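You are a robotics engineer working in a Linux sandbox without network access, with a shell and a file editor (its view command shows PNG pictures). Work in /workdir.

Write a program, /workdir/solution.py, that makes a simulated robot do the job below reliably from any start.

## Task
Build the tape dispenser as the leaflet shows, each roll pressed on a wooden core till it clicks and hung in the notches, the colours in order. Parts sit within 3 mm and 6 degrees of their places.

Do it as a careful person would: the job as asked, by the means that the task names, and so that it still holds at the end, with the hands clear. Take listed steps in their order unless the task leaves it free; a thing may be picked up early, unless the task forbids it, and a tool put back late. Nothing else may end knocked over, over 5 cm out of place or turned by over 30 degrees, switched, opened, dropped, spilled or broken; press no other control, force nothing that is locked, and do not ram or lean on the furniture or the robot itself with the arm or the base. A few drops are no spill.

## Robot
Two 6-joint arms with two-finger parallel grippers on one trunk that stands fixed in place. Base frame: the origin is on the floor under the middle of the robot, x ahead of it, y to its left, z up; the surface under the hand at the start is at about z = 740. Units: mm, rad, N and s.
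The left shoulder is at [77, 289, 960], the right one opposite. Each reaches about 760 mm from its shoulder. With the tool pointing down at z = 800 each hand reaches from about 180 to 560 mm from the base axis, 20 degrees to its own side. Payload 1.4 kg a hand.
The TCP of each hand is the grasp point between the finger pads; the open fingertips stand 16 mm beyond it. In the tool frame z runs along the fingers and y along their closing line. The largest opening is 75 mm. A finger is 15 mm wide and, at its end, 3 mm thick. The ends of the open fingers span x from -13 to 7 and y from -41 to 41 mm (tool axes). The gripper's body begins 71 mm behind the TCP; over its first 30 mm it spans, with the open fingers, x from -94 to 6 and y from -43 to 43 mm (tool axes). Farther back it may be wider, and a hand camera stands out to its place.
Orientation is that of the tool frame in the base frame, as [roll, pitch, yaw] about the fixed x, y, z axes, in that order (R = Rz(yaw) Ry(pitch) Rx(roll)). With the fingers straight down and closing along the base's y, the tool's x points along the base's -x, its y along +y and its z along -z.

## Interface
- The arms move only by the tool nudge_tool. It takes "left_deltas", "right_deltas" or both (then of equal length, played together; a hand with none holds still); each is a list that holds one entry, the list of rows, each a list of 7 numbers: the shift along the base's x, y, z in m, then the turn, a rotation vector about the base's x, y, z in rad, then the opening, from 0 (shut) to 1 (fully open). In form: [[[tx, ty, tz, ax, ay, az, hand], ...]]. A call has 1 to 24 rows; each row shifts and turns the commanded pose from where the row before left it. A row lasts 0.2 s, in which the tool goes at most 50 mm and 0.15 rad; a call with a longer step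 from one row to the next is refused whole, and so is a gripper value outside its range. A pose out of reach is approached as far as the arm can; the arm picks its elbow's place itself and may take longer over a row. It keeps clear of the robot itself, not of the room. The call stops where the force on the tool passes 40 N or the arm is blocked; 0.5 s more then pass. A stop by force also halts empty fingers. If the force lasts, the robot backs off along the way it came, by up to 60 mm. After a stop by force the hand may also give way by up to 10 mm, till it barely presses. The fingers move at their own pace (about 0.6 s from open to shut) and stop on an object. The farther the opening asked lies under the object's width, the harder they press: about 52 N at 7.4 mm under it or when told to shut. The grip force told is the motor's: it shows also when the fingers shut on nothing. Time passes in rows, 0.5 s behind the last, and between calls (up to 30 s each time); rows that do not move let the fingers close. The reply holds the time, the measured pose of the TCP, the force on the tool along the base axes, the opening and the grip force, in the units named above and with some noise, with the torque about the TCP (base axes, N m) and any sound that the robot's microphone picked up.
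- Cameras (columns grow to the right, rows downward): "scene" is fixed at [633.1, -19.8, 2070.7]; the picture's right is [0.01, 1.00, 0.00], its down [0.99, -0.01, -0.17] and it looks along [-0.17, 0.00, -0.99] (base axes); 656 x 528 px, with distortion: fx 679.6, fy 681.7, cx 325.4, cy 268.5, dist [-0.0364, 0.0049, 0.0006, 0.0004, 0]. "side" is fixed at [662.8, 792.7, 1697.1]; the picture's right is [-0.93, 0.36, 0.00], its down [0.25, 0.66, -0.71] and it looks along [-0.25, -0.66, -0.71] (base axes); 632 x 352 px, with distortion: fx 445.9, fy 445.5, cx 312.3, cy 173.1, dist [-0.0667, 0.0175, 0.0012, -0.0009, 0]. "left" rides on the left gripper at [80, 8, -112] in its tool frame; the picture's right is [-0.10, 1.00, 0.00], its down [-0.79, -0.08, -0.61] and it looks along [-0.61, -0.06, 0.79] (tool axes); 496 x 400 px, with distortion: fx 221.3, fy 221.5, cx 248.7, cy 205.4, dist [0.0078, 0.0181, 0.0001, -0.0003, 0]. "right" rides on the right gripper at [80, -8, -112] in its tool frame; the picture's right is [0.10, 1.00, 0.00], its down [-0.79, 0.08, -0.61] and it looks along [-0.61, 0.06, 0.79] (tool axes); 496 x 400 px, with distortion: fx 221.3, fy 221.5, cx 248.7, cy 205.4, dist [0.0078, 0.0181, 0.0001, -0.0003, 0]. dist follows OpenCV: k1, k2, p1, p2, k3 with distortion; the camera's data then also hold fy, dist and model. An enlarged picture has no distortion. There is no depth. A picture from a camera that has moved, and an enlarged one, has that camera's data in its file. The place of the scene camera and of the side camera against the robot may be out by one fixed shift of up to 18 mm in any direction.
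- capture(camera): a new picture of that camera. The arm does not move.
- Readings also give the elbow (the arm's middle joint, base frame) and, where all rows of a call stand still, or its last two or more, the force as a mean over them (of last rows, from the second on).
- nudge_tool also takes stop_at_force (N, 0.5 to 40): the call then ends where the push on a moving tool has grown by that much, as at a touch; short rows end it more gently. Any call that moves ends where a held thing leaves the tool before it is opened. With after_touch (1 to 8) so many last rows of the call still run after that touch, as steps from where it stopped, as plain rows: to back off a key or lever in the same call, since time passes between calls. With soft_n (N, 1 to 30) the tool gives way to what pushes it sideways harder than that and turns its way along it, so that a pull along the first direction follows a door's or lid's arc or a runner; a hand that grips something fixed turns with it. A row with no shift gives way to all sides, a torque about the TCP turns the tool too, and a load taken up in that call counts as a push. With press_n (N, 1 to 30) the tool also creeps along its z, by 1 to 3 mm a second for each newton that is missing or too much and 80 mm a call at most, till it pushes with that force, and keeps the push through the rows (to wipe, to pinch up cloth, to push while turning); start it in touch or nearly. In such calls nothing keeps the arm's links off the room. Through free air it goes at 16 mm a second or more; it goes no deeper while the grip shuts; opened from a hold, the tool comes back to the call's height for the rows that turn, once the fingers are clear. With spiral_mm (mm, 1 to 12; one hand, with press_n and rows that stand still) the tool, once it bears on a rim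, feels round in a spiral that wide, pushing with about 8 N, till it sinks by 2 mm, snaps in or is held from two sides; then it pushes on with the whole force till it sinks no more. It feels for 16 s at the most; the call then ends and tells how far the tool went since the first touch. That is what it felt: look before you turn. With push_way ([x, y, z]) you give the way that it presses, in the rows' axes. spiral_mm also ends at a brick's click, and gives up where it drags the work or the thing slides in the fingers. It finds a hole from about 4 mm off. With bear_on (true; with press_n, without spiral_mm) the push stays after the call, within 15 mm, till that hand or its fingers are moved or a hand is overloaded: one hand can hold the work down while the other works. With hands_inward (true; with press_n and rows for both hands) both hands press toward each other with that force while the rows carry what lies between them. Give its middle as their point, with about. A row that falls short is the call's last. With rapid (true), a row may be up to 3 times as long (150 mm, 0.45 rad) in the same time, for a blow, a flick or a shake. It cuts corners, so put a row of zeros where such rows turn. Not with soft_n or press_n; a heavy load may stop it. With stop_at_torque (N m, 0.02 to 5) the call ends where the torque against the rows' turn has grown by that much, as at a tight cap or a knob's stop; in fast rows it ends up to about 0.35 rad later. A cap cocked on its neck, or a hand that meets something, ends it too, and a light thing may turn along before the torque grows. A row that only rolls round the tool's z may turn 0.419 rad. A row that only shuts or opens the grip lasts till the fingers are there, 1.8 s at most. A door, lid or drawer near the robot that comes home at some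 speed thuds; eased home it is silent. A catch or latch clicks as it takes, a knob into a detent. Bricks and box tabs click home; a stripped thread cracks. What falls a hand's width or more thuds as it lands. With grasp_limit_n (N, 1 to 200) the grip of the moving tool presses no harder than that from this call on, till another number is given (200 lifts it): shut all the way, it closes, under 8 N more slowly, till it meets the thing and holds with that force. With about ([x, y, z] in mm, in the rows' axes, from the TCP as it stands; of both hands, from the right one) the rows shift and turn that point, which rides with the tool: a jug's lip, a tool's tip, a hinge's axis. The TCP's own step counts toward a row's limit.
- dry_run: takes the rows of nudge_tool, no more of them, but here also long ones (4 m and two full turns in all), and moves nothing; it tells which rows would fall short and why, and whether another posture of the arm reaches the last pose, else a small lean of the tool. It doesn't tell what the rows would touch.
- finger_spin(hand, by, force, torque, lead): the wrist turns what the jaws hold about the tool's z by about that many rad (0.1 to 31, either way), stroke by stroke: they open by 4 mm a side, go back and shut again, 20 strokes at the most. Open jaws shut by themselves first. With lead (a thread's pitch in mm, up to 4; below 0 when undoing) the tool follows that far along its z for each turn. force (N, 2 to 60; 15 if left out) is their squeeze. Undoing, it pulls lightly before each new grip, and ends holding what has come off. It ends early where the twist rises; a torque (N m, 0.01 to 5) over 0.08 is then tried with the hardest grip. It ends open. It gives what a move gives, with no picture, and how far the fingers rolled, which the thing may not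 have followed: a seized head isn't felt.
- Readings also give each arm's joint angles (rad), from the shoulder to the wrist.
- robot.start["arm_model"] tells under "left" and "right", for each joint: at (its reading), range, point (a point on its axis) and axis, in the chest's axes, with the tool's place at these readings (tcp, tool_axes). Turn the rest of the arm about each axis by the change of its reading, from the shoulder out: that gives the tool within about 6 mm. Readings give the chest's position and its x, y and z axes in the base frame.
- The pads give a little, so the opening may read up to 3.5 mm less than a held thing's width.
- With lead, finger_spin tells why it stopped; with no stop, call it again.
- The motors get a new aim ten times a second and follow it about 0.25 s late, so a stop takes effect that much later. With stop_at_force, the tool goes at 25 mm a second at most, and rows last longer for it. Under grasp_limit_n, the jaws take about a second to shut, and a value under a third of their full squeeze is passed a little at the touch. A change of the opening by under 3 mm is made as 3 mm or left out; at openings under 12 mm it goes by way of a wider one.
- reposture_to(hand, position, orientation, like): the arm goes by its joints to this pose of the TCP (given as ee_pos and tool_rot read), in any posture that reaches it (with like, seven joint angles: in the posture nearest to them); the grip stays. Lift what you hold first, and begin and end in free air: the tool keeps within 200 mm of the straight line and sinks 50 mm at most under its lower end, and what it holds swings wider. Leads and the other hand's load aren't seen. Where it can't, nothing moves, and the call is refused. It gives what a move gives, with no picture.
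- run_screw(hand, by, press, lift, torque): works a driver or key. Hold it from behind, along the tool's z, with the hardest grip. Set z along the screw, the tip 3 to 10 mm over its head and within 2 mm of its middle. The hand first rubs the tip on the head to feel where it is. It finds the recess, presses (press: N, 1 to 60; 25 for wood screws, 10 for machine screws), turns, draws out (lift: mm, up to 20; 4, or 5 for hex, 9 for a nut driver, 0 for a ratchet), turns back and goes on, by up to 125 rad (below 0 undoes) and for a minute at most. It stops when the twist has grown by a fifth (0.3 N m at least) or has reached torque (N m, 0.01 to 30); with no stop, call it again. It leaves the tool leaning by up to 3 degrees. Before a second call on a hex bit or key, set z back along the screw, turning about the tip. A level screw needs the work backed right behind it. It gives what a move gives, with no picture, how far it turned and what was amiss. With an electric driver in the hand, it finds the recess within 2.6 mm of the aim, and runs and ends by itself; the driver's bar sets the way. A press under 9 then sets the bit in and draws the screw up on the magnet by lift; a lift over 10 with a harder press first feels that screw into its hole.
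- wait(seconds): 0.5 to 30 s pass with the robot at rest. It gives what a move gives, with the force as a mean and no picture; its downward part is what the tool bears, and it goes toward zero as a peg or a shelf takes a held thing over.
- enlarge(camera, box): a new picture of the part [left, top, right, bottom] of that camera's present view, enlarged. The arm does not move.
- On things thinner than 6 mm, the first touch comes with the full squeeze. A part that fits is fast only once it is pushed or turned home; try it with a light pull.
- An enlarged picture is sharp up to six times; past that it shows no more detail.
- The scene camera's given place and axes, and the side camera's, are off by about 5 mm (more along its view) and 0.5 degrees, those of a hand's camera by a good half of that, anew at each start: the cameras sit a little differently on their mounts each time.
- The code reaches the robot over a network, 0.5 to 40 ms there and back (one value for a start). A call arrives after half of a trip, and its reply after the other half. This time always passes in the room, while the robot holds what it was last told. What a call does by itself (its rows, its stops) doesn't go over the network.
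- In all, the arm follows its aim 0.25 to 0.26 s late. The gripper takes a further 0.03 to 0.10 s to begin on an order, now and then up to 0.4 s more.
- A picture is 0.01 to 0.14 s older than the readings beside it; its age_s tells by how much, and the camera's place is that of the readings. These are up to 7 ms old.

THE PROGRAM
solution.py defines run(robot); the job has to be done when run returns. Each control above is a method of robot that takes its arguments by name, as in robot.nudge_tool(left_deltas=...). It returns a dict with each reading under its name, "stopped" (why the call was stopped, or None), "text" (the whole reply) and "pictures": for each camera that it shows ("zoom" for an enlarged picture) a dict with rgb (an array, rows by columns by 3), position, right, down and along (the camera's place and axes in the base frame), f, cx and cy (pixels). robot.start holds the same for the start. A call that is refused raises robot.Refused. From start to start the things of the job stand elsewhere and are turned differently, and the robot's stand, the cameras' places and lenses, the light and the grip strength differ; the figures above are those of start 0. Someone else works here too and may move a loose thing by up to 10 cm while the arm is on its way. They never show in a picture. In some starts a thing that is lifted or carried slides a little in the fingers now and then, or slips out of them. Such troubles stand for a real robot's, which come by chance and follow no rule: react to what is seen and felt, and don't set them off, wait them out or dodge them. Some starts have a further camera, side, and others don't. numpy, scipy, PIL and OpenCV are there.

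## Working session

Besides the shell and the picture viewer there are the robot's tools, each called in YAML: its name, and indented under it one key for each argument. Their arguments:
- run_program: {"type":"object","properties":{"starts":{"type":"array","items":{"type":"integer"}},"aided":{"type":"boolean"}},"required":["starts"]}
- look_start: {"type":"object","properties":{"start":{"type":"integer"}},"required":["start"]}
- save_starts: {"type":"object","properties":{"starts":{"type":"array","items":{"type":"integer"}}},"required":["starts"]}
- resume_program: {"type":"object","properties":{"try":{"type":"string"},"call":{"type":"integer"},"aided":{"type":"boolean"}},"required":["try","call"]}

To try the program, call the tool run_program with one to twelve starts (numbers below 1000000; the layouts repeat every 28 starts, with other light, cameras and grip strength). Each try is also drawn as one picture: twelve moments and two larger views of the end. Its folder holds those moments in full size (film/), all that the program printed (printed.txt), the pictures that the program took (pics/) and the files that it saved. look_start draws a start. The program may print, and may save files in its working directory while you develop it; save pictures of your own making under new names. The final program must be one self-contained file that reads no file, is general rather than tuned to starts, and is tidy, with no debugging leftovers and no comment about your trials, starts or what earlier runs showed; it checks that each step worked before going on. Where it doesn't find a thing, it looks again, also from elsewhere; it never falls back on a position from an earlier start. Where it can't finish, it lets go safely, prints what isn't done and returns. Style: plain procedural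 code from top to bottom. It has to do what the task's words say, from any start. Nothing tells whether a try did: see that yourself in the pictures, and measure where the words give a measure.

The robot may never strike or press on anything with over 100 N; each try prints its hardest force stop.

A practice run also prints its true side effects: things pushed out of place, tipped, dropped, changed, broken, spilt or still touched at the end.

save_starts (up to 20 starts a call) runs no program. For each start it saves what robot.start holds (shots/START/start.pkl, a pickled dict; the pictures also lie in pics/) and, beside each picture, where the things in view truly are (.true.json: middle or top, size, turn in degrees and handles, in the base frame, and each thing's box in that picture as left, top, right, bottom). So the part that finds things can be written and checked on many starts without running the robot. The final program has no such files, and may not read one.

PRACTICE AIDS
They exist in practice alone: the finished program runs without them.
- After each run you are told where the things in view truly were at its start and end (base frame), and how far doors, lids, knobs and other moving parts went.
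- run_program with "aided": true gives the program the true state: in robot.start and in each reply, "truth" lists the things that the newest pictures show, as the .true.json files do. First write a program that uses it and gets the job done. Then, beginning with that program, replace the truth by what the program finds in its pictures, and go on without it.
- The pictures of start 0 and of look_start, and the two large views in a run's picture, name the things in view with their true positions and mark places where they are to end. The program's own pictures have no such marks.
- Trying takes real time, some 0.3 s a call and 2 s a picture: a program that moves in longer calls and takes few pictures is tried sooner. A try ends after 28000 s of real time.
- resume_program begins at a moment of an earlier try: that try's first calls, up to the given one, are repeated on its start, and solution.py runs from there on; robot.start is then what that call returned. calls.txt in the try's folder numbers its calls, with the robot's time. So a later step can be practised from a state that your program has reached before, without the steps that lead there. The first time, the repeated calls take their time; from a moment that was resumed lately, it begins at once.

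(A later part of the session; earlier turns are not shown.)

```bash
cd /workdir; cat src/c_shapes.py src/c_sight.py
```

```text
# ---------------------------------------------------------------- shapes of the parts

# How the colour changes on crossing an edge into a part, as weights of red, green and blue.
BRIGHT, DARK, WARM, RED, PALE = (0.4, 0.4, 0.2), (-0.5, -0.4, -0.1), (1.2, 0, -1.2), (1, -1, 0), (0.15, 0.15, 0.7)
BROWN, ANY = (0.5, -0.8, -0.6), (0, 0, 0)
TAPES = {'red': RED, 'yellow': (0.8, 0.4, -1), 'green': (-0.3, 2, -1.5), 'blue': (-0.2, -0.8, 1.2)}
SLOTS, GAPS, RACK_SLOTS = 29.0 * np.arange(-2, 3), 29.0 * np.arange(-1.5, 2), 36.0 * np.arange(-2, 3)
HOLES = [(x, y) for x in (-38.0, 38.0) for y in (-36.0, 36.0)]
FLOOR, SLOT_FLOOR, BASE_TOP, JIG_TOP, FULL_OPENING = 6.0, 8.0, 16.0, 12.0, 75.0
RAIL_SLOT, RAIL_SEAT, NOTCH, NOTCH_SEAT = -33.0, 27.0, 12.2, 37.6
CORE_PIN, CORE_MIDDLE, ROLL_SEAT = 5.0, 14.0, 6.5
CHEEK_PROFILE = [[(-42, 2), (-40.5, 0), (-35, 0), (-35, 39.5), (-36.2, 42), (-42, 42)],
                 [(-35, 0), (-31, 0), (-31, 34), (-35, 34)],
                 [(-31, 0), (-21, 0), (-21, 30), (-24, 42), (-29.8, 42), (-31, 39.5)],
                 [(-21, 0), (-16, 0), (-16, 30), (-21, 30)],
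                 [(-16, 0), (7.7, 0), (7.7, 49.5), (5.3, 53), (-3, 51.5), (-8, 47.6), (-16, 30)],
                 [(7.7, 0), (16.7, 0), (16.7, 33.8), (7.7, 33.8)],
                 [(16.7, 0), (40.5, 0), (42, 2), (42, 40), (36, 49), (25, 53), (19.1, 53), (16.7, 49.5)]]


def block(xs, ys, zs):
    return np.array(list(itertools.product(xs, ys, zs)), float)


def ring(radius, z, x=0.0, y=0.0, sides=24):
    angles = np.arange(sides) * 2 * np.pi / sides
    return np.c_[x + radius * np.cos(angles), y + radius * np.sin(angles), np.full(sides, z)]


def drum(radius, low, high, sides=32):
    return np.r_[ring(radius, low, sides=sides), ring(radius, high, sides=sides)]


def rectangle(half_x, front, back, z, x=0.0):
    return np.array([(x - half_x, front, z), (x + half_x, front, z), (x + half_x, back, z), (x - half_x, back, z)])


def stroke(start, end, inward, faces, tone, spacing):
    """Samples of a straight edge: place, direction, the way into the part, the normals of its two faces, tone."""
    length = np.linalg.norm(end - start)
    count = int(length / spacing) + 1
    places = start + np.outer((np.arange(count) + 0.5) / count, end - start)
    return np.c_[places, np.tile(np.r_[(end - start) / length, inward, *faces, tone], (count, 1))]


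def rim(corners, tone, spacing=3.0):
    """Samples of the edge of a flat face whose corners run anticlockwise."""
    normal = np.cross(corners[1] - corners[0], corners[2] - corners[1])
    normal = normal / np.linalg.norm(normal)
    return np.concatenate([stroke(a, b, np.cross(normal, b - a), (normal, -normal), tone, spacing)
                           for a, b in zip(corners, np.roll(corners, -1, axis=0))])


def circle(radius, z, tone, x=0.0, y=0.0):
    sides = 12 + 4 * int(radius / 2.5)
    return rim(ring(radius / np.cos(np.pi / sides), z, x, y, sides), tone, 99)


def outline(piece, tone, spacing=3.0):
    """Samples of all edges of a convex piece; each counts where it is seen as part of the silhouette."""
    hull, rows = ConvexHull(piece), []
    for face, neighbours in enumerate(hull.neighbors):
        for corner, other in enumerate(neighbours):
            normals = hull.equations[[face, other], :3]
            if other > face and normals[0] @ normals[1] < 0.9999:
                ends = piece[np.delete(hull.simplices[face], corner)]
                rows.append(stroke(*ends, -normals.sum(0), normals, tone, spacing))
    return np.concatenate(rows)


def make_shape(pieces, edges=(), **spots):
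    """A union of convex pieces, with the edges that show in pictures and level spots of a known colour."""
    planes = [np.unique(ConvexHull(piece).equations.round(5), axis=0) for piece in pieces]
    corners = np.concatenate(pieces)
    middle = (corners.min(0) + corners.max(0)) / 2
    shape = SimpleNamespace(planes=np.concatenate(planes), first=np.cumsum([0] + [len(p) for p in planes[:-1]]),
                            pieces=pieces, corners=corners, middle=middle, spots=spots, edges=None,
                            radius=np.linalg.norm(corners - middle, axis=1).max(),
                            grips=[], turns=[np.eye(4)], stores=[], seats=[])
    if len(edges):
        rows, solid = np.concatenate(edges), new_thing('', shape, np.eye(4))
        place, first, second = rows[:, :3], rows[:, 9:12], rows[:, 12:15]
        exposed = [distance(solid, place + 0.6 * a - 0.3 * b) > 0 for a, b in ((first, second), (second, first))]
        shape.edges = shape.edges_lying = rows[exposed[0] & (exposed[1] | ((first * second).sum(1) < -0.99))]
        shape.skin = shape.edges[np.unique(np.round(shape.edges[:, :3] / 7), axis=0, return_index=True)[1], :3]
    return shape


def new_thing(name, shape, where, on=None):
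    return SimpleNamespace(name=name, shape=shape, pose=where, on=on, lost=False, fallen=False)


def distance(thing, points):
    """A lower bound of each point's distance from the thing; below 0 inside it."""
    planes = thing.shape.planes
    heights = apply(inverse(thing.pose), points) @ planes[:, :3].T + planes[:, 3]
    return np.maximum.reduceat(heights, thing.shape.first, axis=1).min(1)


def hides(thing, points, eye):
    """Which of the points the thing hides from the eye."""
    planes, local = thing.shape.planes, inverse(thing.pose)
    here = apply(local, points) @ planes[:, :3].T + planes[:, 3] + 0.35
    rate = planes[:, :3] @ apply(local, eye) + planes[:, 3] + 0.35 - here
    crossing = -here / np.where(np.abs(rate) < 1e-9, 1e-9, rate)
    enter = np.maximum.reduceat(np.where(rate < 0, crossing, 0), thing.shape.first, axis=1)
    leave = np.minimum.reduceat(np.where(rate < 0, 1, crossing), thing.shape.first, axis=1)
    return (np.maximum(enter, 0) < np.minimum(leave, 1)).any(1)


def base_shape():
    edges = [rim(rectangle(6.3, -42.5, 42.5, BASE_TOP, x), DARK, 4) for x in SLOTS]
    edges = np.concatenate(edges + [rim(rectangle(75, -42.5, 50.5, BASE_TOP), BRIGHT, 4)])
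    stripe = rim(rectangle(75, -50.5, -42.5, BASE_TOP), RED, 4)
    ribs = [block(xs, (-50.5, 50.5), (0, BASE_TOP)) for xs in np.r_[-75, np.c_[SLOTS - 6.3, SLOTS + 6.3].ravel(), 75].reshape(-1, 2)]
    bars = [block((-75, 75), ys, (0, BASE_TOP)) for ys in ((-50.5, -42.5), (42.5, 50.5))]
    return make_shape([block((-75, 75), (-50.5, 50.5), (0, SLOT_FLOOR)), *ribs, *bars], [edges[edges[:, 1] > -42.4], stripe],
                      red=block(np.arange(-68, 69, 8), [-46.5], [BASE_TOP]),
                      wood=block((-70, -43.5, -14.5, 14.5, 43.5, 70), (-30, 0, 30, 45), [BASE_TOP]))


def jig_shape():
    edges = [rim(rectangle(62, -60, 60, JIG_TOP), BRIGHT, 5)] + [circle(4.7, JIG_TOP, DARK, *hole) for hole in HOLES]
    return make_shape([block((-62, 62), (-60, 60), (0, JIG_TOP))], edges,
                      wood=block(np.arange(-56, 57, 14), np.arange(-54, 55, 18), [JIG_TOP]),
                      mat=rim(rectangle(70, -68, 68, JIG_TOP), ANY, 12)[:, :3])


def cheek_pieces(x=0.0, z=0.0):
    return [np.array([(x + side, u, z + v) for side in (-5, 5) for u, v in piece], float) for piece in CHEEK_PROFILE]


def cheek_shape():
    """Standing, a cheek shows as a brown outline; lying, by the rims of its faces."""
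    tops = [rim(rectangle(4.99, front, front + 5.8, 42), BRIGHT, 2) for front in (-42, -29.8)]
    shape = make_shape(cheek_pieces(), [outline(piece, BROWN, 2.5) for piece in cheek_pieces()] + tops)
    shape.edges_lying = shape.edges[np.abs(shape.edges[:, 3]) < 0.1]
    shape.edges_lying[:, 9:] = 1, 0, 0, -1, 0, 0, *ANY
    return shape


def rack_shape(loaded):
    """The rack, with or without the five cheeks that stand in it."""
    tray = block((-84.7, 84.7), (-49.6, 49.6), (0, JIG_TOP))
    cheeks = [piece for x in RACK_SLOTS for piece in cheek_pieces(x, FLOOR)] if loaded else []
    edges = [rim(rectangle(84.7, -49.6, 49.6, JIG_TOP), BRIGHT, 4), outline(tray, WARM, 5)]
    return make_shape([tray] + cheeks, edges + [outline(piece, BROWN, 8) for piece in cheeks],
                      timber=block(np.arange(-78, 79, 12), np.arange(-42, 43, 12), [JIG_TOP]),
                      mat=rim(rectangle(97, -60, 60, JIG_TOP), ANY, 12)[:, :3])


def holder_shape(loaded):
    """The rail's holder, with or without the rail."""
    tray, rail = block((-79, 79), (-11.9, 11.9), (0, JIG_TOP)), [block((-71, 71), (-1.5, 1.5), (FLOOR, FLOOR + 22))]
    return make_shape([tray] + rail * loaded, [rim(rectangle(79, -11.9, 11.9, JIG_TOP), BRIGHT), outline(tray, WARM, 5)],
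                      timber=block(np.arange(-72, 73, 12), (-8, 8), [JIG_TOP]),
                      mat=np.r_[block(np.r_[-70:-20:12, 70:20:-12], (-26, 26), [JIG_TOP]), block((-90, 90), (-8, 8), [JIG_TOP])])


def rail_shape():
    """The rail: a bar with the teeth of its comb below it."""
    ends = np.r_[-71, np.c_[SLOTS - 5.3, SLOTS + 5.3].ravel(), 71].reshape(-1, 2)
    pieces = [block((-71, 71), (-1.5, 1.5), (7, 22))] + [block(xs, (-1.5, 1.5), (0, 7)) for xs in ends]
    return make_shape(pieces, [outline(piece, ANY, 2.5) for piece in pieces])


def core_pieces():
    body = np.r_[drum(15.3, ROLL_SEAT, 21.7), ring(14, 23, sides=32)]
    return [drum(3.75, 0, 28, 12), drum(17.5, CORE_PIN, ROLL_SEAT), body]


def core_shape():
    _, flange, body = core_pieces()
    return make_shape(core_pieces(), [outline(flange, WARM, 4), outline(body, WARM, 3), circle(3.4, 28, PALE)],
                      core=np.r_[ring(7, 20, sides=8), ring(12, 20, sides=12)])


def roll_shape(colour, z=0.0, core=()):
    """A roll whose lower face lies at z, on the given pieces of a core or by itself."""
    tape = drum(24, z, z + 15, 40)
    edges = [outline(tape, TAPES[colour], 4), circle(17, z + 15, PALE), circle(15.7, z + 15, DARK)]
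    return make_shape([tape, *core], edges + [outline(piece, ANY, 4) for piece in core[1:2]],
                      **{colour: ring(20.7, z + 15, sides=16)})


def leaflet_shape():
    front = np.array([(-210, 0, 0), (210, 0, 0), (210, 146, 263), (-210, 146, 263)], float)
    return make_shape([np.r_[front, block((-210, 210), (0.1, 190), (0, 1))]], [rim(front, PALE, 8)])


def finger_section(z):
    """How far a finger reaches along the tool's -x at that z, and how thick it is there."""
    levels = (-70, -63, -60, -50, -40, -20, 0, 16)
    return (np.interp(z, levels, (-100, -100, -92, -68, -55, -35, -18, -5)),
            np.interp(z, levels, (23, 23, 23, 20, 16, 8, 5.5, 3)))


def finger_shape(sign):
    def slab(levels):
        return np.concatenate([block((finger_section(z)[0], 6), (0, sign * finger_section(z)[1]), [z]) for z in levels])
    return make_shape([slab((16, 0, -20)), slab((-20, -40)), slab((-40, -70))])


def jaws_shape():
    """Both fingers, wide open, as the hand's camera sees them: their near edges lean a little toward it."""
    lean = shift(4.2, 0, 15.7) @ pose(ry(-0.08)) @ shift(-6, 0, -16)
    fingers = [[apply(lean, piece + (0, sign * FULL_OPENING / 2, 0)) for piece in FINGERS[sign].pieces] for sign in FINGERS]
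    return make_shape([*fingers[0], *fingers[1], apply(lean, PALM.pieces[0])],
                      [outline(piece, DARK, 2) for pieces in fingers for piece in pieces[:2]])


def finger_balls():
    """Balls (x, y, z, radius) on the skin of one finger, y counted from its inner face."""
    balls = []
    for z in (16, 12, 8, 4, 0, -5, -10, -15, -21, -28, -36, -44, -52, -60, -68):
        reach, thickness = finger_section(z)
        for x in np.linspace(reach, 6, int((6 - reach) / (4 + 0.14 * (16 - z))) + 2):
            balls += [(x, y, z, 0.04 * (16 - z)) for y in (0, thickness)]
    return np.array(balls)


def body_balls():
    """Balls (x, y, z, radius) that cover the gripper's body, its motors and the hand's camera."""
    balls = [(*point, 8) for point in block(np.linspace(-91, 3, 7), np.linspace(-40, 40, 6), (-75, -96))]
    balls += [(-44, 0, z, 37) for z in (-115, -140, -166, -185)] + [(-88, 0, -111, 22)]
    balls += [(x, 0, -133, 14) for x in (0, 20, 40, 60)]
    return np.array(balls + [(94, 0, -131, 27), (84, 0, -117, 14)], float)


BASE, JIG, CHEEK, RAIL, CORE, LEAFLET = (build() for build in (base_shape, jig_shape, cheek_shape, rail_shape,
                                                               core_shape, leaflet_shape))
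RACK, FULL_RACK, HOLDER, FULL_HOLDER = rack_shape(False), rack_shape(True), holder_shape(False), holder_shape(True)
ROLLS = {colour: roll_shape(colour) for colour in TAPES}
SPOOLS = {colour: roll_shape(colour, ROLL_SEAT, core_pieces()) for colour in TAPES}
FINGERS = {sign: finger_shape(sign) for sign in (-1, 1)}
PALM = make_shape([block((-100, 6), (-43, 43), (-100, -66)), block((-100, -11), (-33, 33), (-215, -100))])
EYE_MOUNT = make_shape([block((-11, 112), (-22, 22), (-150, -108))])
LIMB, WRIST = make_shape([drum(45, -45, 300, 10)]), make_shape([drum(36, -36, 102, 10)])
TRUNK = make_shape([block((-75, 165), (-430, 430), (800, 875)), drum(30, 800, 1800, 8)]
                   + [drum(50, 800, 1000, 8) + (60, y, 0) for y in (-300, 300)])
JAWS, FINGER_BALLS, BODY_BALLS = jaws_shape(), finger_balls(), body_balls()


def hand_solids(tool, opening):
    fingers = [new_thing('finger', FINGERS[sign], tool @ shift(y=sign * opening / 2)) for sign in FINGERS]
    return fingers + [new_thing('palm', PALM, tool)]


# ---------------------------------------------------------------- finding parts in pictures

# Each colour as log(red / green) and log(blue / green), with how far each may stray.
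COLOURS = {'mat': (-0.45, -0.08, 0.2, 0.12), 'wood': (0.13, -0.22, 0.08, 0.13), 'timber': (0.25, -0.4, 0.2, 0.3),
           'core': (0.3, -0.43, 0.09, 0.13), 'red': (0.85, -0.03, 0.25, 0.15), 'yellow': (0.12, -0.75, 0.1, 0.22),
           'green': (-0.42, -0.31, 0.15, 0.08), 'blue': (-0.37, 0.46, 0.22, 0.2), 'paper': (0, 0, 0.08, 0.1)}
ON_TABLE = np.array([1, 1, 0.05, 0.0005, 0.0005, 0.01])
EDGE_DOUBT = 0.3  # by how many mm blur may make a whole outline look smaller or larger


def others(*left_out):
    """The things whose places are known, but for these."""
    return [thing for thing in job.things
            if not (thing.lost or thing.on and thing.on.lost or any(thing is out for out in left_out))]


def in_view(picture, points, blockers):
    """Which of the points the picture shows."""
    eye = picture.pose[:3, 3]
    shown = in_frame(picture, project(picture, points), 4) & ((points - eye) @ picture.pose[:3, 2] > 20)
    for thing in blockers + picture.hand:
        ways, centre = points[shown] - eye, apply(thing.pose, thing.shape.middle) - eye
        near = np.linalg.norm(np.cross(ways, centre), axis=1) < thing.shape.radius * np.linalg.norm(ways, axis=1)
        index = np.nonzero(shown)[0][near]
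        if len(index):
            shown[index] = ~hides(thing, points[index], eye)
    return shown


def edge_samples(picture, shape, where, blockers):
    """The visible samples of a shape's edges: places, pixels, inward normals in the picture, tones, weights."""
    rows = shape.edges if abs(where[2, 0]) < 0.6 else shape.edges_lying
    view = apply(inverse(where), picture.pose[:3, 3]) - rows[:, :3]
    view /= np.linalg.norm(view, axis=1, keepdims=True)
    first, second = rows[:, 9:12], rows[:, 12:15]
    facing = (first * view).sum(1) * (second * view).sum(1) < 0.02 * np.minimum((first * second).sum(1), 0)
    rows, view = rows[facing], view[facing]
    shown = in_view(picture, apply(where, rows[:, :3]), blockers + [new_thing('', shape, where)])
    rows, view = rows[shown], view[shown]
    points = apply(where, rows[:, :3])
    pixels = project(picture, points)
    along, inward = (project(picture, points + 0.01 * rows[:, k:k + 3] @ where[:3, :3].T) - pixels for k in (3, 6))
    normals = along[:, ::-1] * (-1, 1) / (np.linalg.norm(along, axis=1, keepdims=True) + 1e-9)
    normals *= np.sign((normals * inward).sum(1, keepdims=True))
    return SimpleNamespace(points=points, pixels=pixels, normals=normals, tones=rows[:, 15:],
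                           weights=np.linalg.norm(np.cross(rows[:, 3:6], view), axis=1),
                           scale=picture.f / ((points - picture.pose[:3, 3]) @ picture.pose[:3, 2]))


def edge_responses(picture, samples, reach):
    """How strongly the picture changes in the expected way, at each pixel's step along the samples' normals."""
    steps = np.arange(-reach - 1, reach + 2)
    places = samples.pixels[:, None] + steps[:, None] * samples.normals[:, None]
    beside = 1.3 * samples.normals[:, None, ::-1] * (-1, 1)
    profile = sum(sample(picture.rgb, places + k * beside) for k in (-1, 0, 1)) / 3
    change = (profile[:, 2:] - profile[:, :-2]) / 2 / (gaussian_filter1d(profile, 4, axis=1)[:, 1:-1] + 12)
    response = np.where(samples.tones.any(1)[:, None], (change * samples.tones[:, None]).sum(2),
                        0.5 * np.linalg.norm(change, axis=2))
    return gaussian_filter1d(response, 0.6, axis=1)


def saturate(response):
    return np.maximum(response, 0) / (np.abs(response) + 0.03)


def evidence(shape, where, pictures, slack=0.6, blockers=()):
    """The strength of the edges found within slack (mm) of the shape's, and the most that it could be."""
    found = expected = 0.0
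    for picture in pictures:
        samples = edge_samples(picture, shape, where, list(blockers))
        if len(samples.points):
            near = np.abs(np.arange(-12, 13)) <= np.maximum(slack * samples.scale, 1)[:, None]
            weights = samples.weights * np.minimum(samples.scale, 1.5) ** 2
            found += weights @ (saturate(edge_responses(picture, samples, 12)) * near).max(1)
            expected += weights.sum()
    return found, expected


def fit(thing, pictures, doubt, frame=None, blockers=None):
    """Moves a thing till its edges lie on the pictures'. doubt is how far it may shift and turn in that frame."""
    first, blockers = thing.pose, others(thing) if blockers is None else blockers
    frame = first if frame is None else frame
    x, rng, doubt = np.zeros(6), np.random.default_rng(0), np.asarray(doubt, float)

    def moved(x):
        return frame @ twist(np.eye(4), x) @ inverse(frame) @ first

    def measure(scatter):
        for picture in pictures:
            samples = edge_samples(picture, thing.shape, moved(x), blockers)
            if len(samples.points) > 3:
                J = np.stack([((project(picture, apply(moved(x + 1e-3 * step) @ inverse(moved(x)), samples.points))
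                                - samples.pixels) * samples.normals).sum(1) * 1e3 for step in np.eye(6)], axis=1)
                spread = np.median(np.linalg.norm(J * scatter, axis=1))
                yield samples, J, spread, edge_responses(picture, samples, int(min(3 * spread + 4, 70)))

    width = np.linalg.norm(doubt * np.r_[1, 1, 1, np.full(3, thing.shape.radius / 2)])
    for share in (1, 0.4, 0.16, 0.06):
        if share * width > 0.7:
            tries = np.r_[np.zeros((1, 6)), rng.normal(size=(1200, 6)) * doubt * share]
            score, total = np.zeros(len(tries)), 1.0
            for samples, J, spread, response in measure(doubt * share):
                table = maximum_filter1d(saturate(response), 1 + 2 * int(0.15 * spread + 0.7), axis=1)
                table = gaussian_filter1d(table, 0.1 * spread + 0.5, axis=1)
                steps = np.clip(np.rint(tries @ J.T) + table.shape[1] // 2, 0, table.shape[1] - 1).astype(int)
                weights = samples.weights * np.minimum(samples.scale, 1.5) ** 2
                score, total = score + table[np.arange(len(J)), steps] @ weights, total + weights.sum()
            x = x + tries[np.argmax(score / total - 0.006 * (((x + tries) / doubt) ** 2).sum(1))]
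    shrink, prior = 0.0, np.r_[doubt, EDGE_DOUBT] ** -2.0
    for window in (2.5, 1.5, 1.0):
        H, pull = np.diag(prior), -prior * np.r_[x, shrink]
        for samples, J, _, response in measure(np.zeros(6)):
            steps, rows, J = np.arange(-3, 4) - shrink * samples.scale[:, None], np.arange(len(J)), np.c_[J, samples.scale]
            peaks = (response[:, 1:-1] >= response[:, :-2]) & (response[:, 1:-1] >= response[:, 2:])
            merit = saturate(response[:, 1:-1]) ** 2 * peaks / (1 + (steps / window) ** 2)
            before, top, after = (response[rows, merit.argmax(1) + k] for k in range(3))
            error = steps[rows, merit.argmax(1)] + (after - before) / np.maximum(2 * (2 * top - before - after), 1e-6)
            weight = 0.25 * samples.weights * (merit.max(1) > 0) * saturate(top) ** 2
            weight /= (1 + (error / window) ** 2) ** 2 * (0.4 ** 2 + (0.25 * samples.scale) ** 2)
            H, pull = H + J.T * weight @ J, pull + J.T @ (weight * error)
        step = np.linalg.solve(H, pull)
        x, shrink = x + step[:6], shrink + step[6]
    found, expected = evidence(thing.shape, moved(x), pictures, blockers=blockers)
    return SimpleNamespace(pose=moved(x), score=found / (expected + 10), seen=expected, x=x,
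                           doubt=np.sqrt(np.diag(np.linalg.inv(H)))[:6], shrink=shrink)


def colour_match(picture, pixels, colour):
    """How well the picture has that colour at these pixels, from 0 to 1."""
    if picture.chroma is None:
        light = np.log(cv2.GaussianBlur(picture.rgb, (0, 0), 1) + 4)
        picture.chroma = light[..., ::2] - light[..., 1:2]
        on_mat = picture.chroma[mat_mask(picture) > 0]
        if len(on_mat) > 5000:
            picture.chroma -= np.clip(np.median(on_mat, axis=0) - COLOURS['mat'][:2], -0.1, 0.1)
    return np.exp(-0.5 * (((sample(picture.chroma, pixels) - COLOURS[colour][:2]) / COLOURS[colour][2:]) ** 2).sum(-1))


def candidates(shape, pictures, yaws):
    """Yields the level poses at which the pictures show the shape's colours, the best first, each with its match."""
    level, step = next(iter(shape.spots.values()))[0, 2], 3.0
    points = plane_points(AREA_LOW, AREA_HIGH, step, level)
    maps, total = dict.fromkeys(shape.spots, 0.0), 0.15
    tall = [thing for thing in others() if thing.shape.radius > 45 and apply(thing.pose, thing.shape.corners)[:, 2].max() > 25]
    for picture in pictures:
        pixels = project(picture, points)
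        shown = in_view(picture, points.reshape(-1, 3), tall).reshape(points.shape[:2])
        sharpness = picture.f * picture.pose[2, 3] / ((points - picture.pose[:3, 3]) ** 2).sum(2)
        weight = shown * np.minimum(sharpness, 1) ** 2 * (sample(picture.rgb, pixels).max(2) > 30)
        total = total + weight
        for colour in maps:
            maps[colour] = maps[colour] + weight * colour_match(picture, pixels, colour)
    half, scores = int(shape.radius / step) + 8, []
    for yaw in yaws:
        scores.append(1)
        for colour, spots in shape.spots.items():
            kernel = np.zeros((2 * half + 1, 2 * half + 1), np.float32)
            np.add.at(kernel, tuple(np.rint((spots @ rz(yaw).T)[:, 1::-1].T / step).astype(int) + half), 1 / len(spots))
            shares = cv2.filter2D((maps[colour] / total).astype(np.float32), -1, kernel, borderType=cv2.BORDER_CONSTANT)
            scores[-1] *= np.abs(shares) ** (1 / len(maps))
    match, turned = np.max(scores, axis=0), np.argmax(scores, axis=0)
    best = match - 0.6 * cv2.blur(match, (25, 25))
    while best.max() > 0.1:
        at = np.unravel_index(np.argmax(best), best.shape)
        yield flat(*points[at][:2], yaws[turned[at]]), match[at]
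        best[np.linalg.norm(points - points[at], axis=2) < 24] = 0
```

```bash
cd /workdir; cat src/d_arm.py
```

```text
# ---------------------------------------------------------------- the arms: what is read, and what is true

JOINT_DOUBT = np.array([1.5, 1.2, 1.5, 2.0, 2.0, 2.0]) * 1e-3
# Per joint: offset of the reading, sag per N m, play under load, play against the last way of turning.
LINK_MEAN = np.r_[np.zeros(6), 0, 0.001, 0.001, 0.006, 0.002, 0, np.zeros(6), -0.003, np.full(5, -0.0007)]
LINK_DOUBT = np.r_[np.full(6, 0.04), 1e-6, 0.002, 0.002, np.full(3, 0.005), 1e-6, np.full(5, 0.002), np.full(6, 0.001)]
STAND_DOUBT, EYE_DOUBT = np.array([15, 15, 6, 0.015, 0.015, 0.02]), np.array([3, 3, 3, 0.005, 0.005, 0.005])
FRICTION = np.array([0.005, 0.014, 0.007, 0.006, 0.006, 0.006])
LAG_MEAN, LAG_DOUBT = np.r_[0, -0.004, np.zeros(4), FRICTION], np.diag(np.tile(FRICTION / 3, 2) ** 2)


def new_arm(name, start):
    """An arm as read at the start, with a first guess of where its shoulder and its camera sit."""
    side = 1.0 if name == 'left' else -1.0
    arm = SimpleNamespace(name=name, side=side, motors=None, slack=np.zeros(6), link_fit=LINK_MEAN.copy(),
                          drift=np.zeros(6), views=[], opening=FULL_OPENING, held=None, grip=None, in_hand=None, heard='',
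                          lag=LAG_MEAN, lag_doubt=LAG_DOUBT.copy(), aim=None, shunned=[],
                          eye_doubt=EYE_DOUBT, doubt=np.diag(np.r_[LINK_DOUBT, STAND_DOUBT, EYE_DOUBT] ** 2))
    read_arm(arm, start)
    arm.lens = prepare(start['pictures'][name])
    arm.shoulder = arm.first_shoulder = shift(60, 300 * side, 960 - TABLE_HEIGHT)
    arm.rest = resting_place(arm, start['pictures']['scene']['position'])
    arm.eye = arm.first_eye = inverse(chain(side, arm.motors)[0]) @ arm.lens.told
    return arm


def read_arm(arm, reply):
    """Takes the motors' angles from a reply, sharpened by the finer reading of the tool's place."""
    motors = np.array(reply[arm.name + '_joint angles'], float)[[0, 1, 3, 4, 5, 6]]
    tool, points, axes = chain(arm.side, motors)
    read = pose(Rotation.from_euler('xyz', reply[arm.name + '_tool_rot']).as_matrix(), reply[arm.name + '_ee_pos'])
    weights = np.array([0.01, 0.01, 0.01, 1, 1, 1])
    motors += np.linalg.lstsq(np.r_[jacobian(points, axes, tool[:3, 3]) * weights[:, None], np.eye(6)],
                              np.r_[gap(read, tool) * weights, np.zeros(6)], rcond=None)[0]
    if arm.motors is not None:
        arm.slack = np.clip(arm.slack + (motors - arm.motors) / 0.004, -1, 1)
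    arm.motors, arm.width = motors, reply[arm.name + '_grip_width']


def link_terms(arm, motors, slack):
    load = gravity_load(arm.side, motors)
    return np.array([np.ones(6), load, np.tanh(load / 0.05), slack])


def link_error(arm, terms):
    return (arm.link_fit.reshape(4, 6) * terms).sum(0)


def links_now(arm):
    """The true angles of the links."""
    return arm.motors + link_error(arm, link_terms(arm, arm.motors, arm.slack)) + arm.drift


def stand(arm):
    """The base frame, as far as this arm goes, in the frame of the mat."""
    return arm.shoulder @ shift(-60, -300 * arm.side, -960)


def arm_chain(arm, links):
    frame = stand(arm)
    tool, points, axes = chain(arm.side, links)
    return frame @ tool, apply(frame, points), axes @ frame[:3, :3].T


def tool_now(arm):
    return arm_chain(arm, links_now(arm))[0]


def leeway(arm, links):
    """How far the joints are from their stops, and the elbow from being straight."""
    motors = links - arm.link_fit[:6]
    return min((motors - JOINT_LOW).min(), (JOINT_HIGH - motors).min(), (min(links[2], motors[2]) - STRAIGHT) / 2)


def links_for(arm, tool, margin=0.01):
    """The links' angles for a true pose of the tool, or None where it is out of reach."""
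    links = joints_for(arm.side, inverse(stand(arm)) @ tool)
    return links if links is not None and leeway(arm, links) > margin else None


def camera_model(arm, motors, terms):
    """Where the hand's camera is expected, how that depends on the fitted figures, and the scatter left."""
    tool, points, axes = arm_chain(arm, motors + link_error(arm, terms))
    camera = tool @ arm.eye
    by_joint = jacobian(points, axes, camera[:3, 3])
    J = np.hstack([np.tile(by_joint, 4) * terms.ravel(), lever(camera[:3, 3] - arm.shoulder[:3, 3]),
                   np.kron(np.eye(2), tool[:3, :3]) @ lever(arm.eye[:3, 3])])
    return camera, J, by_joint * JOINT_DOUBT ** 2 @ by_joint.T + np.diag([0.3] * 3 + [0.001] * 3) ** 2


def calibrate(arm):
    """Fits the joints' errors and the places of shoulder and camera to all views of the grid so far."""
    prior = np.r_[LINK_DOUBT, STAND_DOUBT, arm.eye_doubt] ** -2.0
    for round_number in range(4 if len(arm.views) < 12 else 1):
        off = np.r_[arm.link_fit - LINK_MEAN, gap(arm.shoulder, arm.first_shoulder),
                    gap(arm.eye @ inverse(arm.first_eye), np.eye(4))]
        H, pull = np.diag(prior), -prior * off
        for view in arm.views:
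            camera, J, scatter = camera_model(arm, view.motors, view.terms)
            error, weight = gap(view.camera, camera), np.linalg.inv(scatter + view.doubt)
            if round_number > 1 or len(arm.views) >= 12:
                weight /= 1 + error @ weight @ error / 40
            H, pull = H + J.T @ weight @ J, pull + J.T @ weight @ error
        arm.doubt = np.linalg.inv(H)
        step = arm.doubt @ pull
        arm.link_fit = arm.link_fit + step[:24]
        arm.shoulder, arm.eye = twist(arm.shoulder, step[24:30]), twist(np.eye(4), step[30:]) @ arm.eye


def sight(arm, points=None):
    """A picture of the hand's camera, enlarged around the points; the grid in it corrects the arm's pose."""
    terms = link_terms(arm, arm.motors, arm.slack)
    guess, J, scatter = camera_model(arm, arm.motors, terms)
    box, arm.lens.pose = None, guess
    if points is not None:
        pixels = np.clip(project(arm.lens, points), 0, arm.lens.size)
        half = np.clip(np.max(np.ptp(pixels, axis=0) / arm.lens.size) / 2 + 0.06, 0.3, 0.5) * arm.lens.size
        middle = np.clip((pixels.min(0) + pixels.max(0)) / 2, half, arm.lens.size - half)
        box = np.r_[middle - half, middle + half]
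    picture = photograph(arm.name, box)
    picture.hand = hand_solids(guess @ inverse(arm.eye), arm.width)
    grid = localise(picture, grid_lines(picture), guess, J @ arm.doubt @ J.T + scatter)
    picture.support = grid.count if grid else 0
    if picture.support > 300:
        arm.views = [view for view in arm.views if np.abs(view.motors - arm.motors).max() > 0.1
                     or view.terms[3, 0] * terms[3, 0] < 0][-50:]
        arm.views.append(SimpleNamespace(motors=arm.motors, terms=terms, camera=grid.camera, doubt=grid.doubt))
        calibrate(arm)
    if not picture.support:
        picture.pose = tool_now(arm) @ arm.eye
    take_bearing(arm, picture)
    return picture


def take_bearing(arm, picture):
    """Puts the arm, and what it holds, where its camera is in a picture just taken."""
    picture.tool, arm.drift = picture.pose @ inverse(arm.eye), np.zeros(6)
    tool, joints, axes = arm_chain(arm, links_now(arm))
    weights = np.array([1, 1, 1, 200, 200, 200])
    by_joint = jacobian(joints, axes, tool[:3, 3]) * weights[:, None]
    arm.drift = np.linalg.solve(by_joint.T @ by_joint + 100 * np.eye(6), by_joint.T @ (gap(picture.tool, tool) * weights))
    picture.hand = hand_solids(picture.tool, arm.width) + arm_solids(partner(arm))
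    if arm.held:
        arm.held.pose = picture.tool @ arm.in_hand


def partner(arm):
    return job.arms[arm is job.arms[0]]


# ---------------------------------------------------------------- moving

STILL = np.array([0.5, 0.6, 0.8, 1.3, 1.8, 3.0]) * 1e-3
STIFFNESS = np.array([80.0, 80.0, 80.0, 40.0, 10.0, 10.0])
LAG_SCATTER, AIM_SCATTER = np.array([1.5, 1.5, 2.0, 2.0, 2.0, 2.0]) * 1e-3, np.array([0.5] * 3 + [0.002] * 3)


def reset_aim(arm):
    """Tells the arm to stay where it is, so that the commanded pose, on which all rows build, is known."""
    arm.aim = chain(arm.side, arm.motors)[0]
    try:
        read_arm(arm, job.robot.reposture_to(hand=arm.name, position=arm.aim[:3, 3].tolist(),
                                             orientation=Rotation.from_matrix(arm.aim[:3, :3]).as_euler('xyz').tolist(),
                                             like=np.insert(arm.motors, 2, 0).tolist()))
    except job.robot.Refused:
        arm.lag_doubt[:6, :6] += np.diag(FRICTION ** 2)


def check_grip(arm):
    """Tells by the fingers' opening whether the held thing is there."""
    if abs(arm.width - arm.grip.width + 1) > 1.2 + 0.06 * arm.grip.width:
        thing, arm.held = arm.held, None
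        thing.lost = thing.fallen = True
        raise Trouble(f'the {thing.name} is not in the {arm.name} hand')


def send(arm, aims):
    """Plays commanded poses as rows. Returns why the robot stopped, or None."""
    rows, last = [], arm.aim
    for aim in aims:
        for step in between(last, aim, 48, 0.14):
            x = gap(step, last)
            rows.append([*(x[:3] / 1000).tolist(), *x[3:].tolist(), float(arm.opening / FULL_OPENING)])
            last = step
    arm.heard, stopped = '', None
    for first in range(0, len(rows), 24):
        if not stopped:
            try:
                reply = job.robot.nudge_tool(**{arm.name + '_deltas': [rows[first:first + 24]]})
            except job.robot.Refused as refusal:
                reset_aim(arm)
                raise Trouble(f'a move of the {arm.name} arm is refused') from refusal
            read_arm(arm, reply)
            arm.heard, stopped = arm.heard + reply['text'], reply['stopped'] or 'out of reach' in reply['text']
    arm.aim = last
    if stopped:
        reset_aim(arm)
    if arm.held:
        arm.held.pose = tool_now(arm) @ arm.in_hand
        check_grip(arm)
    return stopped


def learn_lag(arm, missed, moving, travelled):
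    """Updates each joint's offset and friction by how far it stopped from where it should."""
    tool, points, axes = chain(arm.side, arm.motors)
    by_aim = np.linalg.pinv(jacobian(points, axes, tool[:3, 3]) / AIM_SCATTER[:, None])
    moved, doubt = moving != 0, arm.lag_doubt + np.diag(np.tile(0.03 * FRICTION ** 2, 2)) * (travelled + 0.03)
    rows, scatter = np.c_[np.eye(6), np.diag(moving)][moved], (by_aim @ by_aim.T + np.diag(LAG_SCATTER ** 2))[moved][:, moved]
    weight = np.linalg.inv(rows @ doubt @ rows.T + scatter)
    gain = doubt @ rows.T @ weight / (1 + missed[moved] @ weight @ missed[moved] / 40)
    arm.lag, arm.lag_doubt = arm.lag + gain @ missed[moved], doubt - gain @ rows @ doubt
    arm.lag[6:] = np.clip(arm.lag[6:], 0.3 * FRICTION, 2.5 * FRICTION)


def follow(arm, path, learn=True, push=0.0):
    """Leads the links along a list of angles, commanding each motor ahead by its friction and its play.

    push is the torque that each joint is to give besides.
    """
    links, motors, slack, moving, aims = links_now(arm), arm.motors, arm.slack, np.zeros(6), []
    first = links
    for goal, torque in zip(path, push * np.ones((len(path), 6))):
        way = np.sign(goal - links) * (np.abs(goal - links) > STILL)
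        links, slack, moving = np.where(way, goal, links), np.where(way, way, slack), np.where(way, way, moving)
        wanted = links - arm.drift - link_error(arm, link_terms(arm, links - arm.link_fit[:6], slack))
        motors = np.where(moving, wanted, motors)
        aims.append(np.clip(motors + arm.lag[:6] + moving * arm.lag[6:] + torque / STIFFNESS, JOINT_LOW, JOINT_HIGH))
        aims[-1][2] = max(aims[-1][2], STRAIGHT - 0.05)
    stopped = send(arm, [chain(arm.side, aim)[0] for aim in aims])
    if learn and not stopped and moving.any():
        learn_lag(arm, motors - arm.motors, moving, min(np.linalg.norm((links - first)[1:]), 1.0))
    return stopped


def straight_path(arm, goal, step):
    """Link angles along a straight line to a true pose of the tool; the last 4 mm go slowly."""
    start = tool_now(arm)
    x = gap(goal, start)
    length = max(np.linalg.norm(x[:3]), 150 * np.linalg.norm(x[3:]), 1e-6)
    left = [length - way for way in np.arange(step, length - 4, step)] + [min(length, 4) * k for k in (0.9, 0.5, 0.2, 0)]
    path = [links_for(arm, twist(start, x * (1 - rest / length)), -0.03) for rest in left]
    if any(links is None for links in path):
        raise Trouble(f'the {arm.name} hand cannot reach its goal')
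    return path


def glide(arm, goal, step=10.0):
    """Moves the tool along a straight line to a true pose. After a wide miss the joints' lag is learnt afresh."""
    lag = arm.lag
    follow(arm, straight_path(arm, goal, step))
    if np.linalg.norm(gap(tool_now(arm), goal)[:3]) > 7:
        arm.lag, arm.lag_doubt = (lag + LAG_MEAN) / 2, LAG_DOUBT.copy()
        reset_aim(arm)


def settle(arm, goal, point, tolerance):
    """Nudges the tool till a point of it is read near its place; the tolerance, along the goal's axes, widens as it goes."""
    for widening in np.linspace(1, 3, 9):
        x = gap(inverse(goal) @ tool_now(arm) @ shift(*point), shift(*point))
        if np.linalg.norm(x[:3] / tolerance) < widening and np.linalg.norm(x[3:]) < 0.015 * widening:
            break
        glide(arm, goal)


def set_opening(arm, opening):
    """Moves the fingers, with the motors of the arm relieved."""
    arm.opening = float(np.clip(opening, 0, FULL_OPENING))
    if send(arm, [chain(arm.side, arm.motors + arm.lag[:6])[0]] * 2):
        send(arm, [arm.aim] * 2)


# ---------------------------------------------------------------- keeping clear

def hand_balls(opening):
    fingers = FINGER_BALLS + (0, opening / 2, 0, 0)
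    return np.r_[fingers, fingers * (1, -1, 1, 1), BODY_BALLS]


def limb_solid(start, end, hinge, shape=LIMB):
    along = (end - start) / np.linalg.norm(end - start)
    return new_thing('arm', shape, pose(np.c_[hinge, np.cross(along, hinge), along], start))


def arm_solids(arm, links=None, opening=None):
    """The hand and the arm as things to keep clear of."""
    tool, joints, axes = arm_chain(arm, links_now(arm) if links is None else links)
    solids = hand_solids(tool, arm.width if opening is None else opening) + [new_thing('camera', EYE_MOUNT, tool)]
    solids.append(limb_solid(joints[4], joints[4] + arm.side * axes[4], axes[1], WRIST))
    return solids + [limb_solid(start, end, axes[1]) for start, end in (joints[1:3], joints[2:4])]


def room_for(points, radii, things):
    """The least gap between balls and the things, or the table."""
    least, middle = (points[:, 2] - radii).min(), points.mean(0)
    reach = (np.linalg.norm(points - middle, axis=1) + radii).max()
    for thing in things:
        centre = apply(thing.pose, thing.shape.middle)
        if np.linalg.norm(centre - middle) < reach + thing.shape.radius + 30:
            near = np.linalg.norm(points - centre, axis=1) - radii < thing.shape.radius + min(least, 60)
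            if near.any():
                least = min(least, (distance(thing, points[near]) - radii[near]).min())
    return least


def clearance(arm, links, opening, things, load=None, floor=0.0):
    """The least gap between hand or arm and the things; load is points carried, in the tool's frame."""
    tool, joints, axes = arm_chain(arm, links)
    balls = hand_balls(opening)
    if load is not None:
        balls = np.r_[balls, np.c_[load, np.full(len(load), 2.0)]]
    points = apply(tool, balls[:, :3])
    limb = np.r_[np.linspace(joints[2], joints[3], 6), joints[4] + np.outer((0, 62), arm.side * axes[4])]
    as_read, joints, axes = chain(arm.side, links - arm.link_fit[:6])
    body = [new_thing('trunk', TRUNK, np.eye(4)), limb_solid(joints[1], joints[2], axes[1])]
    return min(room_for(points, balls[:, 3], things), room_for(limb, np.full(len(limb), 48.0), things),
               (points[:, 2] - balls[:, 3]).min() - floor, room_for(apply(as_read, balls[:, :3]), balls[:, 3], body))


def strides(first, last):
    """How many rows an arm takes between two sets of angles."""
    return np.max(np.abs(last - first) * (18, 18, 16, 12, 11, 9))


def sweep(first, last):
    count = int(strides(first, last)) + 1
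    return [first + (last - first) * k / count for k in range(1, count + 1)]


def raised(arm, links, lift):
    """The same pose of the tool, higher up, and as much nearer or farther as the arm needs."""
    tool = arm_chain(arm, links)[0]
    outward = tool[:2, 3] - arm.shoulder[:2, 3]
    for back in (0, 20, 40, -30, 70, -60, 100):
        higher = links_for(arm, shift(*(-back * outward / np.linalg.norm(outward)), lift) @ tool)
        if higher is not None:
            return higher
    return links


def detour(start, goal, free):
    """Stops on a way between two sets of angles, found by growing random trees from both ends; or None."""
    rng, trees = np.random.default_rng(0), ([[start]], [[goal]])
    for side in (0, 1) * 1500:
        way = trees[side][rng.integers(len(trees[side]))]
        way = way + [np.clip(way[-1] + rng.normal(0, rng.uniform(0.05, 0.4), 6), JOINT_LOW + 0.15, JOINT_HIGH - 0.15)]
        if way[-1][2] > STRAIGHT + 0.1 and free(*way[-2:]):
            trees[side].append(way)
            rest = min(trees[1 - side], key=lambda other: strides(other[-1], way[-1]))
            if free(way[-1], rest[-1]):
                stops = rest + way[::-1] if side else way + rest[::-1]
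                for index in range(len(stops) - 2, 0, -1):
                    if free(stops[index - 1], stops[index + 1]):
                        del stops[index]
                return stops
    return None


def route(arm, goal):
    """Stops, as link angles, on a way to goal above all loose things; or None."""
    start, things = links_now(arm), others(arm.held) + arm_solids(partner(arm))
    load = apply(arm.in_hand, arm.held.shape.skin) if arm.held else None
    opening = max(arm.width, arm.opening)
    ends = [(end, clearance(arm, end, opening, things, load, 35) - 2) for end in (start, goal)]

    def free(first, last, widening=3.0):
        return all(clearance(arm, links, opening, things, load, 35)
                   > min(14, *(room + widening * strides(links, end) for end, room in ends)) for links in sweep(first, last))

    high = np.array([0, -0.1, 1.65, 1.45, np.pi / 2, 0])
    vias = [[]] + [[raised(arm, start, a), raised(arm, goal, b)]
                   for a, b in ((30, 30), (60, 0), (0, 60), (70, 70), (130, 50), (50, 130), (140, 140))]
    vias += [[raised(arm, start, lift), high + start * (1, 0, 0, 0, 0, 0), high + goal * (1, 0, 0, 0, 0, 0),
              raised(arm, goal, lift)] for lift in (40, 100)]
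    for via in vias:
        if all(map(free, [start, *via], [*via, goal])):
            return [start, *via, goal]
    return detour(start, goal, free) or detour(start, goal, lambda first, last: free(first, last, 0.7))


def travel(arm, goal):
    """Takes the arm through free air to the given link angles; if it meets something, they are shunned from then on."""
    for _ in range(3):
        stops, path = None if goal is None else route(arm, goal), []
        if stops is None:
            raise Trouble(f'the {arm.name} arm finds no free way')
        arm.drift = np.zeros(6)
        for first, last in zip(stops, stops[1:]):
            leg = sweep(first, last)
            step = (last - first) / len(leg)
            path += [first + 0.35 * step, *leg[:-1], last - 0.3 * step, last - 0.08 * step]
        if not follow(arm, path + [goal]):
            x = gap(tool_now(arm), arm_chain(arm, goal)[0])
            if np.linalg.norm(x[:3]) < 15 and np.linalg.norm(x[3:]) < 0.07:
                return
            reset_aim(arm)
        elif 'stopped in row' in arm.heard:
            arm.shunned.append(goal)
            break
    raise Trouble(f'the {arm.name} arm is held up on its way')


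def resting_place(arm, eye):
    """The angles with which the arm, folded away to its own side, hides least of the bench from that eye."""
    spots = apply(stand(arm), plane_points((200, -400), (700, 300), 40, TABLE_HEIGHT).reshape(-1, 3))
    postures = [np.array([-swing, -0.3, 1.6, 1.45, np.pi / 2, 0.0]) for swing in (1.0, 1.3, 1.6, 0.6, 2.0)]
    hidden = [np.any([hides(solid, spots, apply(stand(arm), eye)) for solid in arm_solids(arm, links)], axis=0).mean()
              for links in postures]
    return postures[int(np.argmin(hidden + 0.01 * np.arange(len(postures))))]


def park(arm):
    """Takes the arm out of the other's way and the scene camera's view."""
    if np.abs(arm.motors - arm.rest).max() > 0.1:
        travel(arm, arm.rest + arm.link_fit[:6])


def mat_agreement(picture, slip):
    """How much of a picture shows the mat where it should, were its camera shifted by slip."""
    moved = SimpleNamespace(**{**vars(picture), 'pose': slip @ picture.pose, 'hand': []})
    pixels = plane_points((8, 8), picture.size - 8, 8)[..., :2].reshape(-1, 2)
    ways = rays(picture, pixels) @ picture.pose[:3, :3].T
    spots = moved.pose[:3, 3] + ways * (picture.pose[2, 3] / np.maximum(-ways[:, 2:], 0.05))
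    expected = np.all((spots[:, :2] > MAT_LOW) & (spots[:, :2] < MAT_HIGH), axis=1)
    expected[expected] = in_view(moved, spots[expected], others())
    return expected @ (2 * sample(mat_mask(picture), pixels) - 1)


def count_squares(arm, pictures):
    """The grid repeats itself; the outline of the mat tells whether the arm's views are a square out."""
    slips = [shift(x, y) for x in (0, -50, 50) for y in (0, -50, 50)]
    slip = max(slips, key=lambda slip: sum(mat_agreement(picture, slip) for picture in pictures[:5]) - 20 * slip[:2, 3].any())
    if slip[:2, 3].any():
        for view in arm.views:
            view.camera = slip @ view.camera
        for picture in pictures:
            for placed in [picture] + picture.hand[:3]:
                placed.pose = slip @ placed.pose
        calibrate(arm)
        arm.drift = np.zeros(6)


def gauge_fingers(arm, pictures):
    """Fixes the camera's place in the hand by where its pictures show the open fingers."""
    views = [SimpleNamespace(**{**vars(picture), 'pose': arm.first_eye, 'hand': []}) for picture in pictures]
    found = fit(new_thing('jaws', JAWS, np.eye(4)), views, EYE_DOUBT * (1.3, 1.3, 1.5, 1, 1, 1), blockers=[])
    if found.score > 0.55:
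        arm.first_eye, arm.eye_doubt = inverse(found.pose) @ arm.first_eye, found.doubt * (0.3, 0.3, 0.3, 1, 1, 1)
        calibrate(arm)
        arm.drift = np.zeros(6)


def survey(arm):
    """Looks at the grid from varied postures till the arm is calibrated. Returns the pictures."""
    rng, postures, pictures = np.random.default_rng(1), [], []
    for _ in range(3000):
        place = rng.uniform((0, -20, 120), (640, 170, 180))
        outward = np.arctan2(*(place - arm.shoulder[:3, 3])[1::-1])
        lean = pointing(outward + rng.uniform(-1.6, 1.6), rng.uniform(-0.5, 0.3)) @ rx(rng.uniform(-0.35, 0.35))
        camera, links = pose(lean, place) @ arm.eye, links_for(arm, pose(lean, place), 0.12)
        centre = camera[:2, 3] - camera[:2, 2] * camera[2, 3] / camera[2, 2]
        if links is not None and np.all((centre > MAT_LOW + 70) & (centre < MAT_HIGH - 70)) \
                and clearance(arm, links, FULL_OPENING, others()) > 50:
            postures.append(links)
        if len(postures) == 60:
            break
    visited = []
    park(partner(arm))
    while postures and len(arm.views) < 8 and len(visited) < 14:
        novelty = [min((np.linalg.norm(links - old) for old in visited), default=-np.linalg.norm(links[4:] - (1.57, 0)))
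                   for links in postures]
        visited.append(postures.pop(int(np.argmax(novelty))))
        travel(arm, visited[-1])
        pictures += [picture for picture in [sight(arm)] if picture.support]
        count_squares(arm, pictures)
    if len(arm.views) < 4:
        raise Trouble(f'the {arm.name} hand does not find the grid')
    gauge_fingers(arm, pictures)
    return pictures
```

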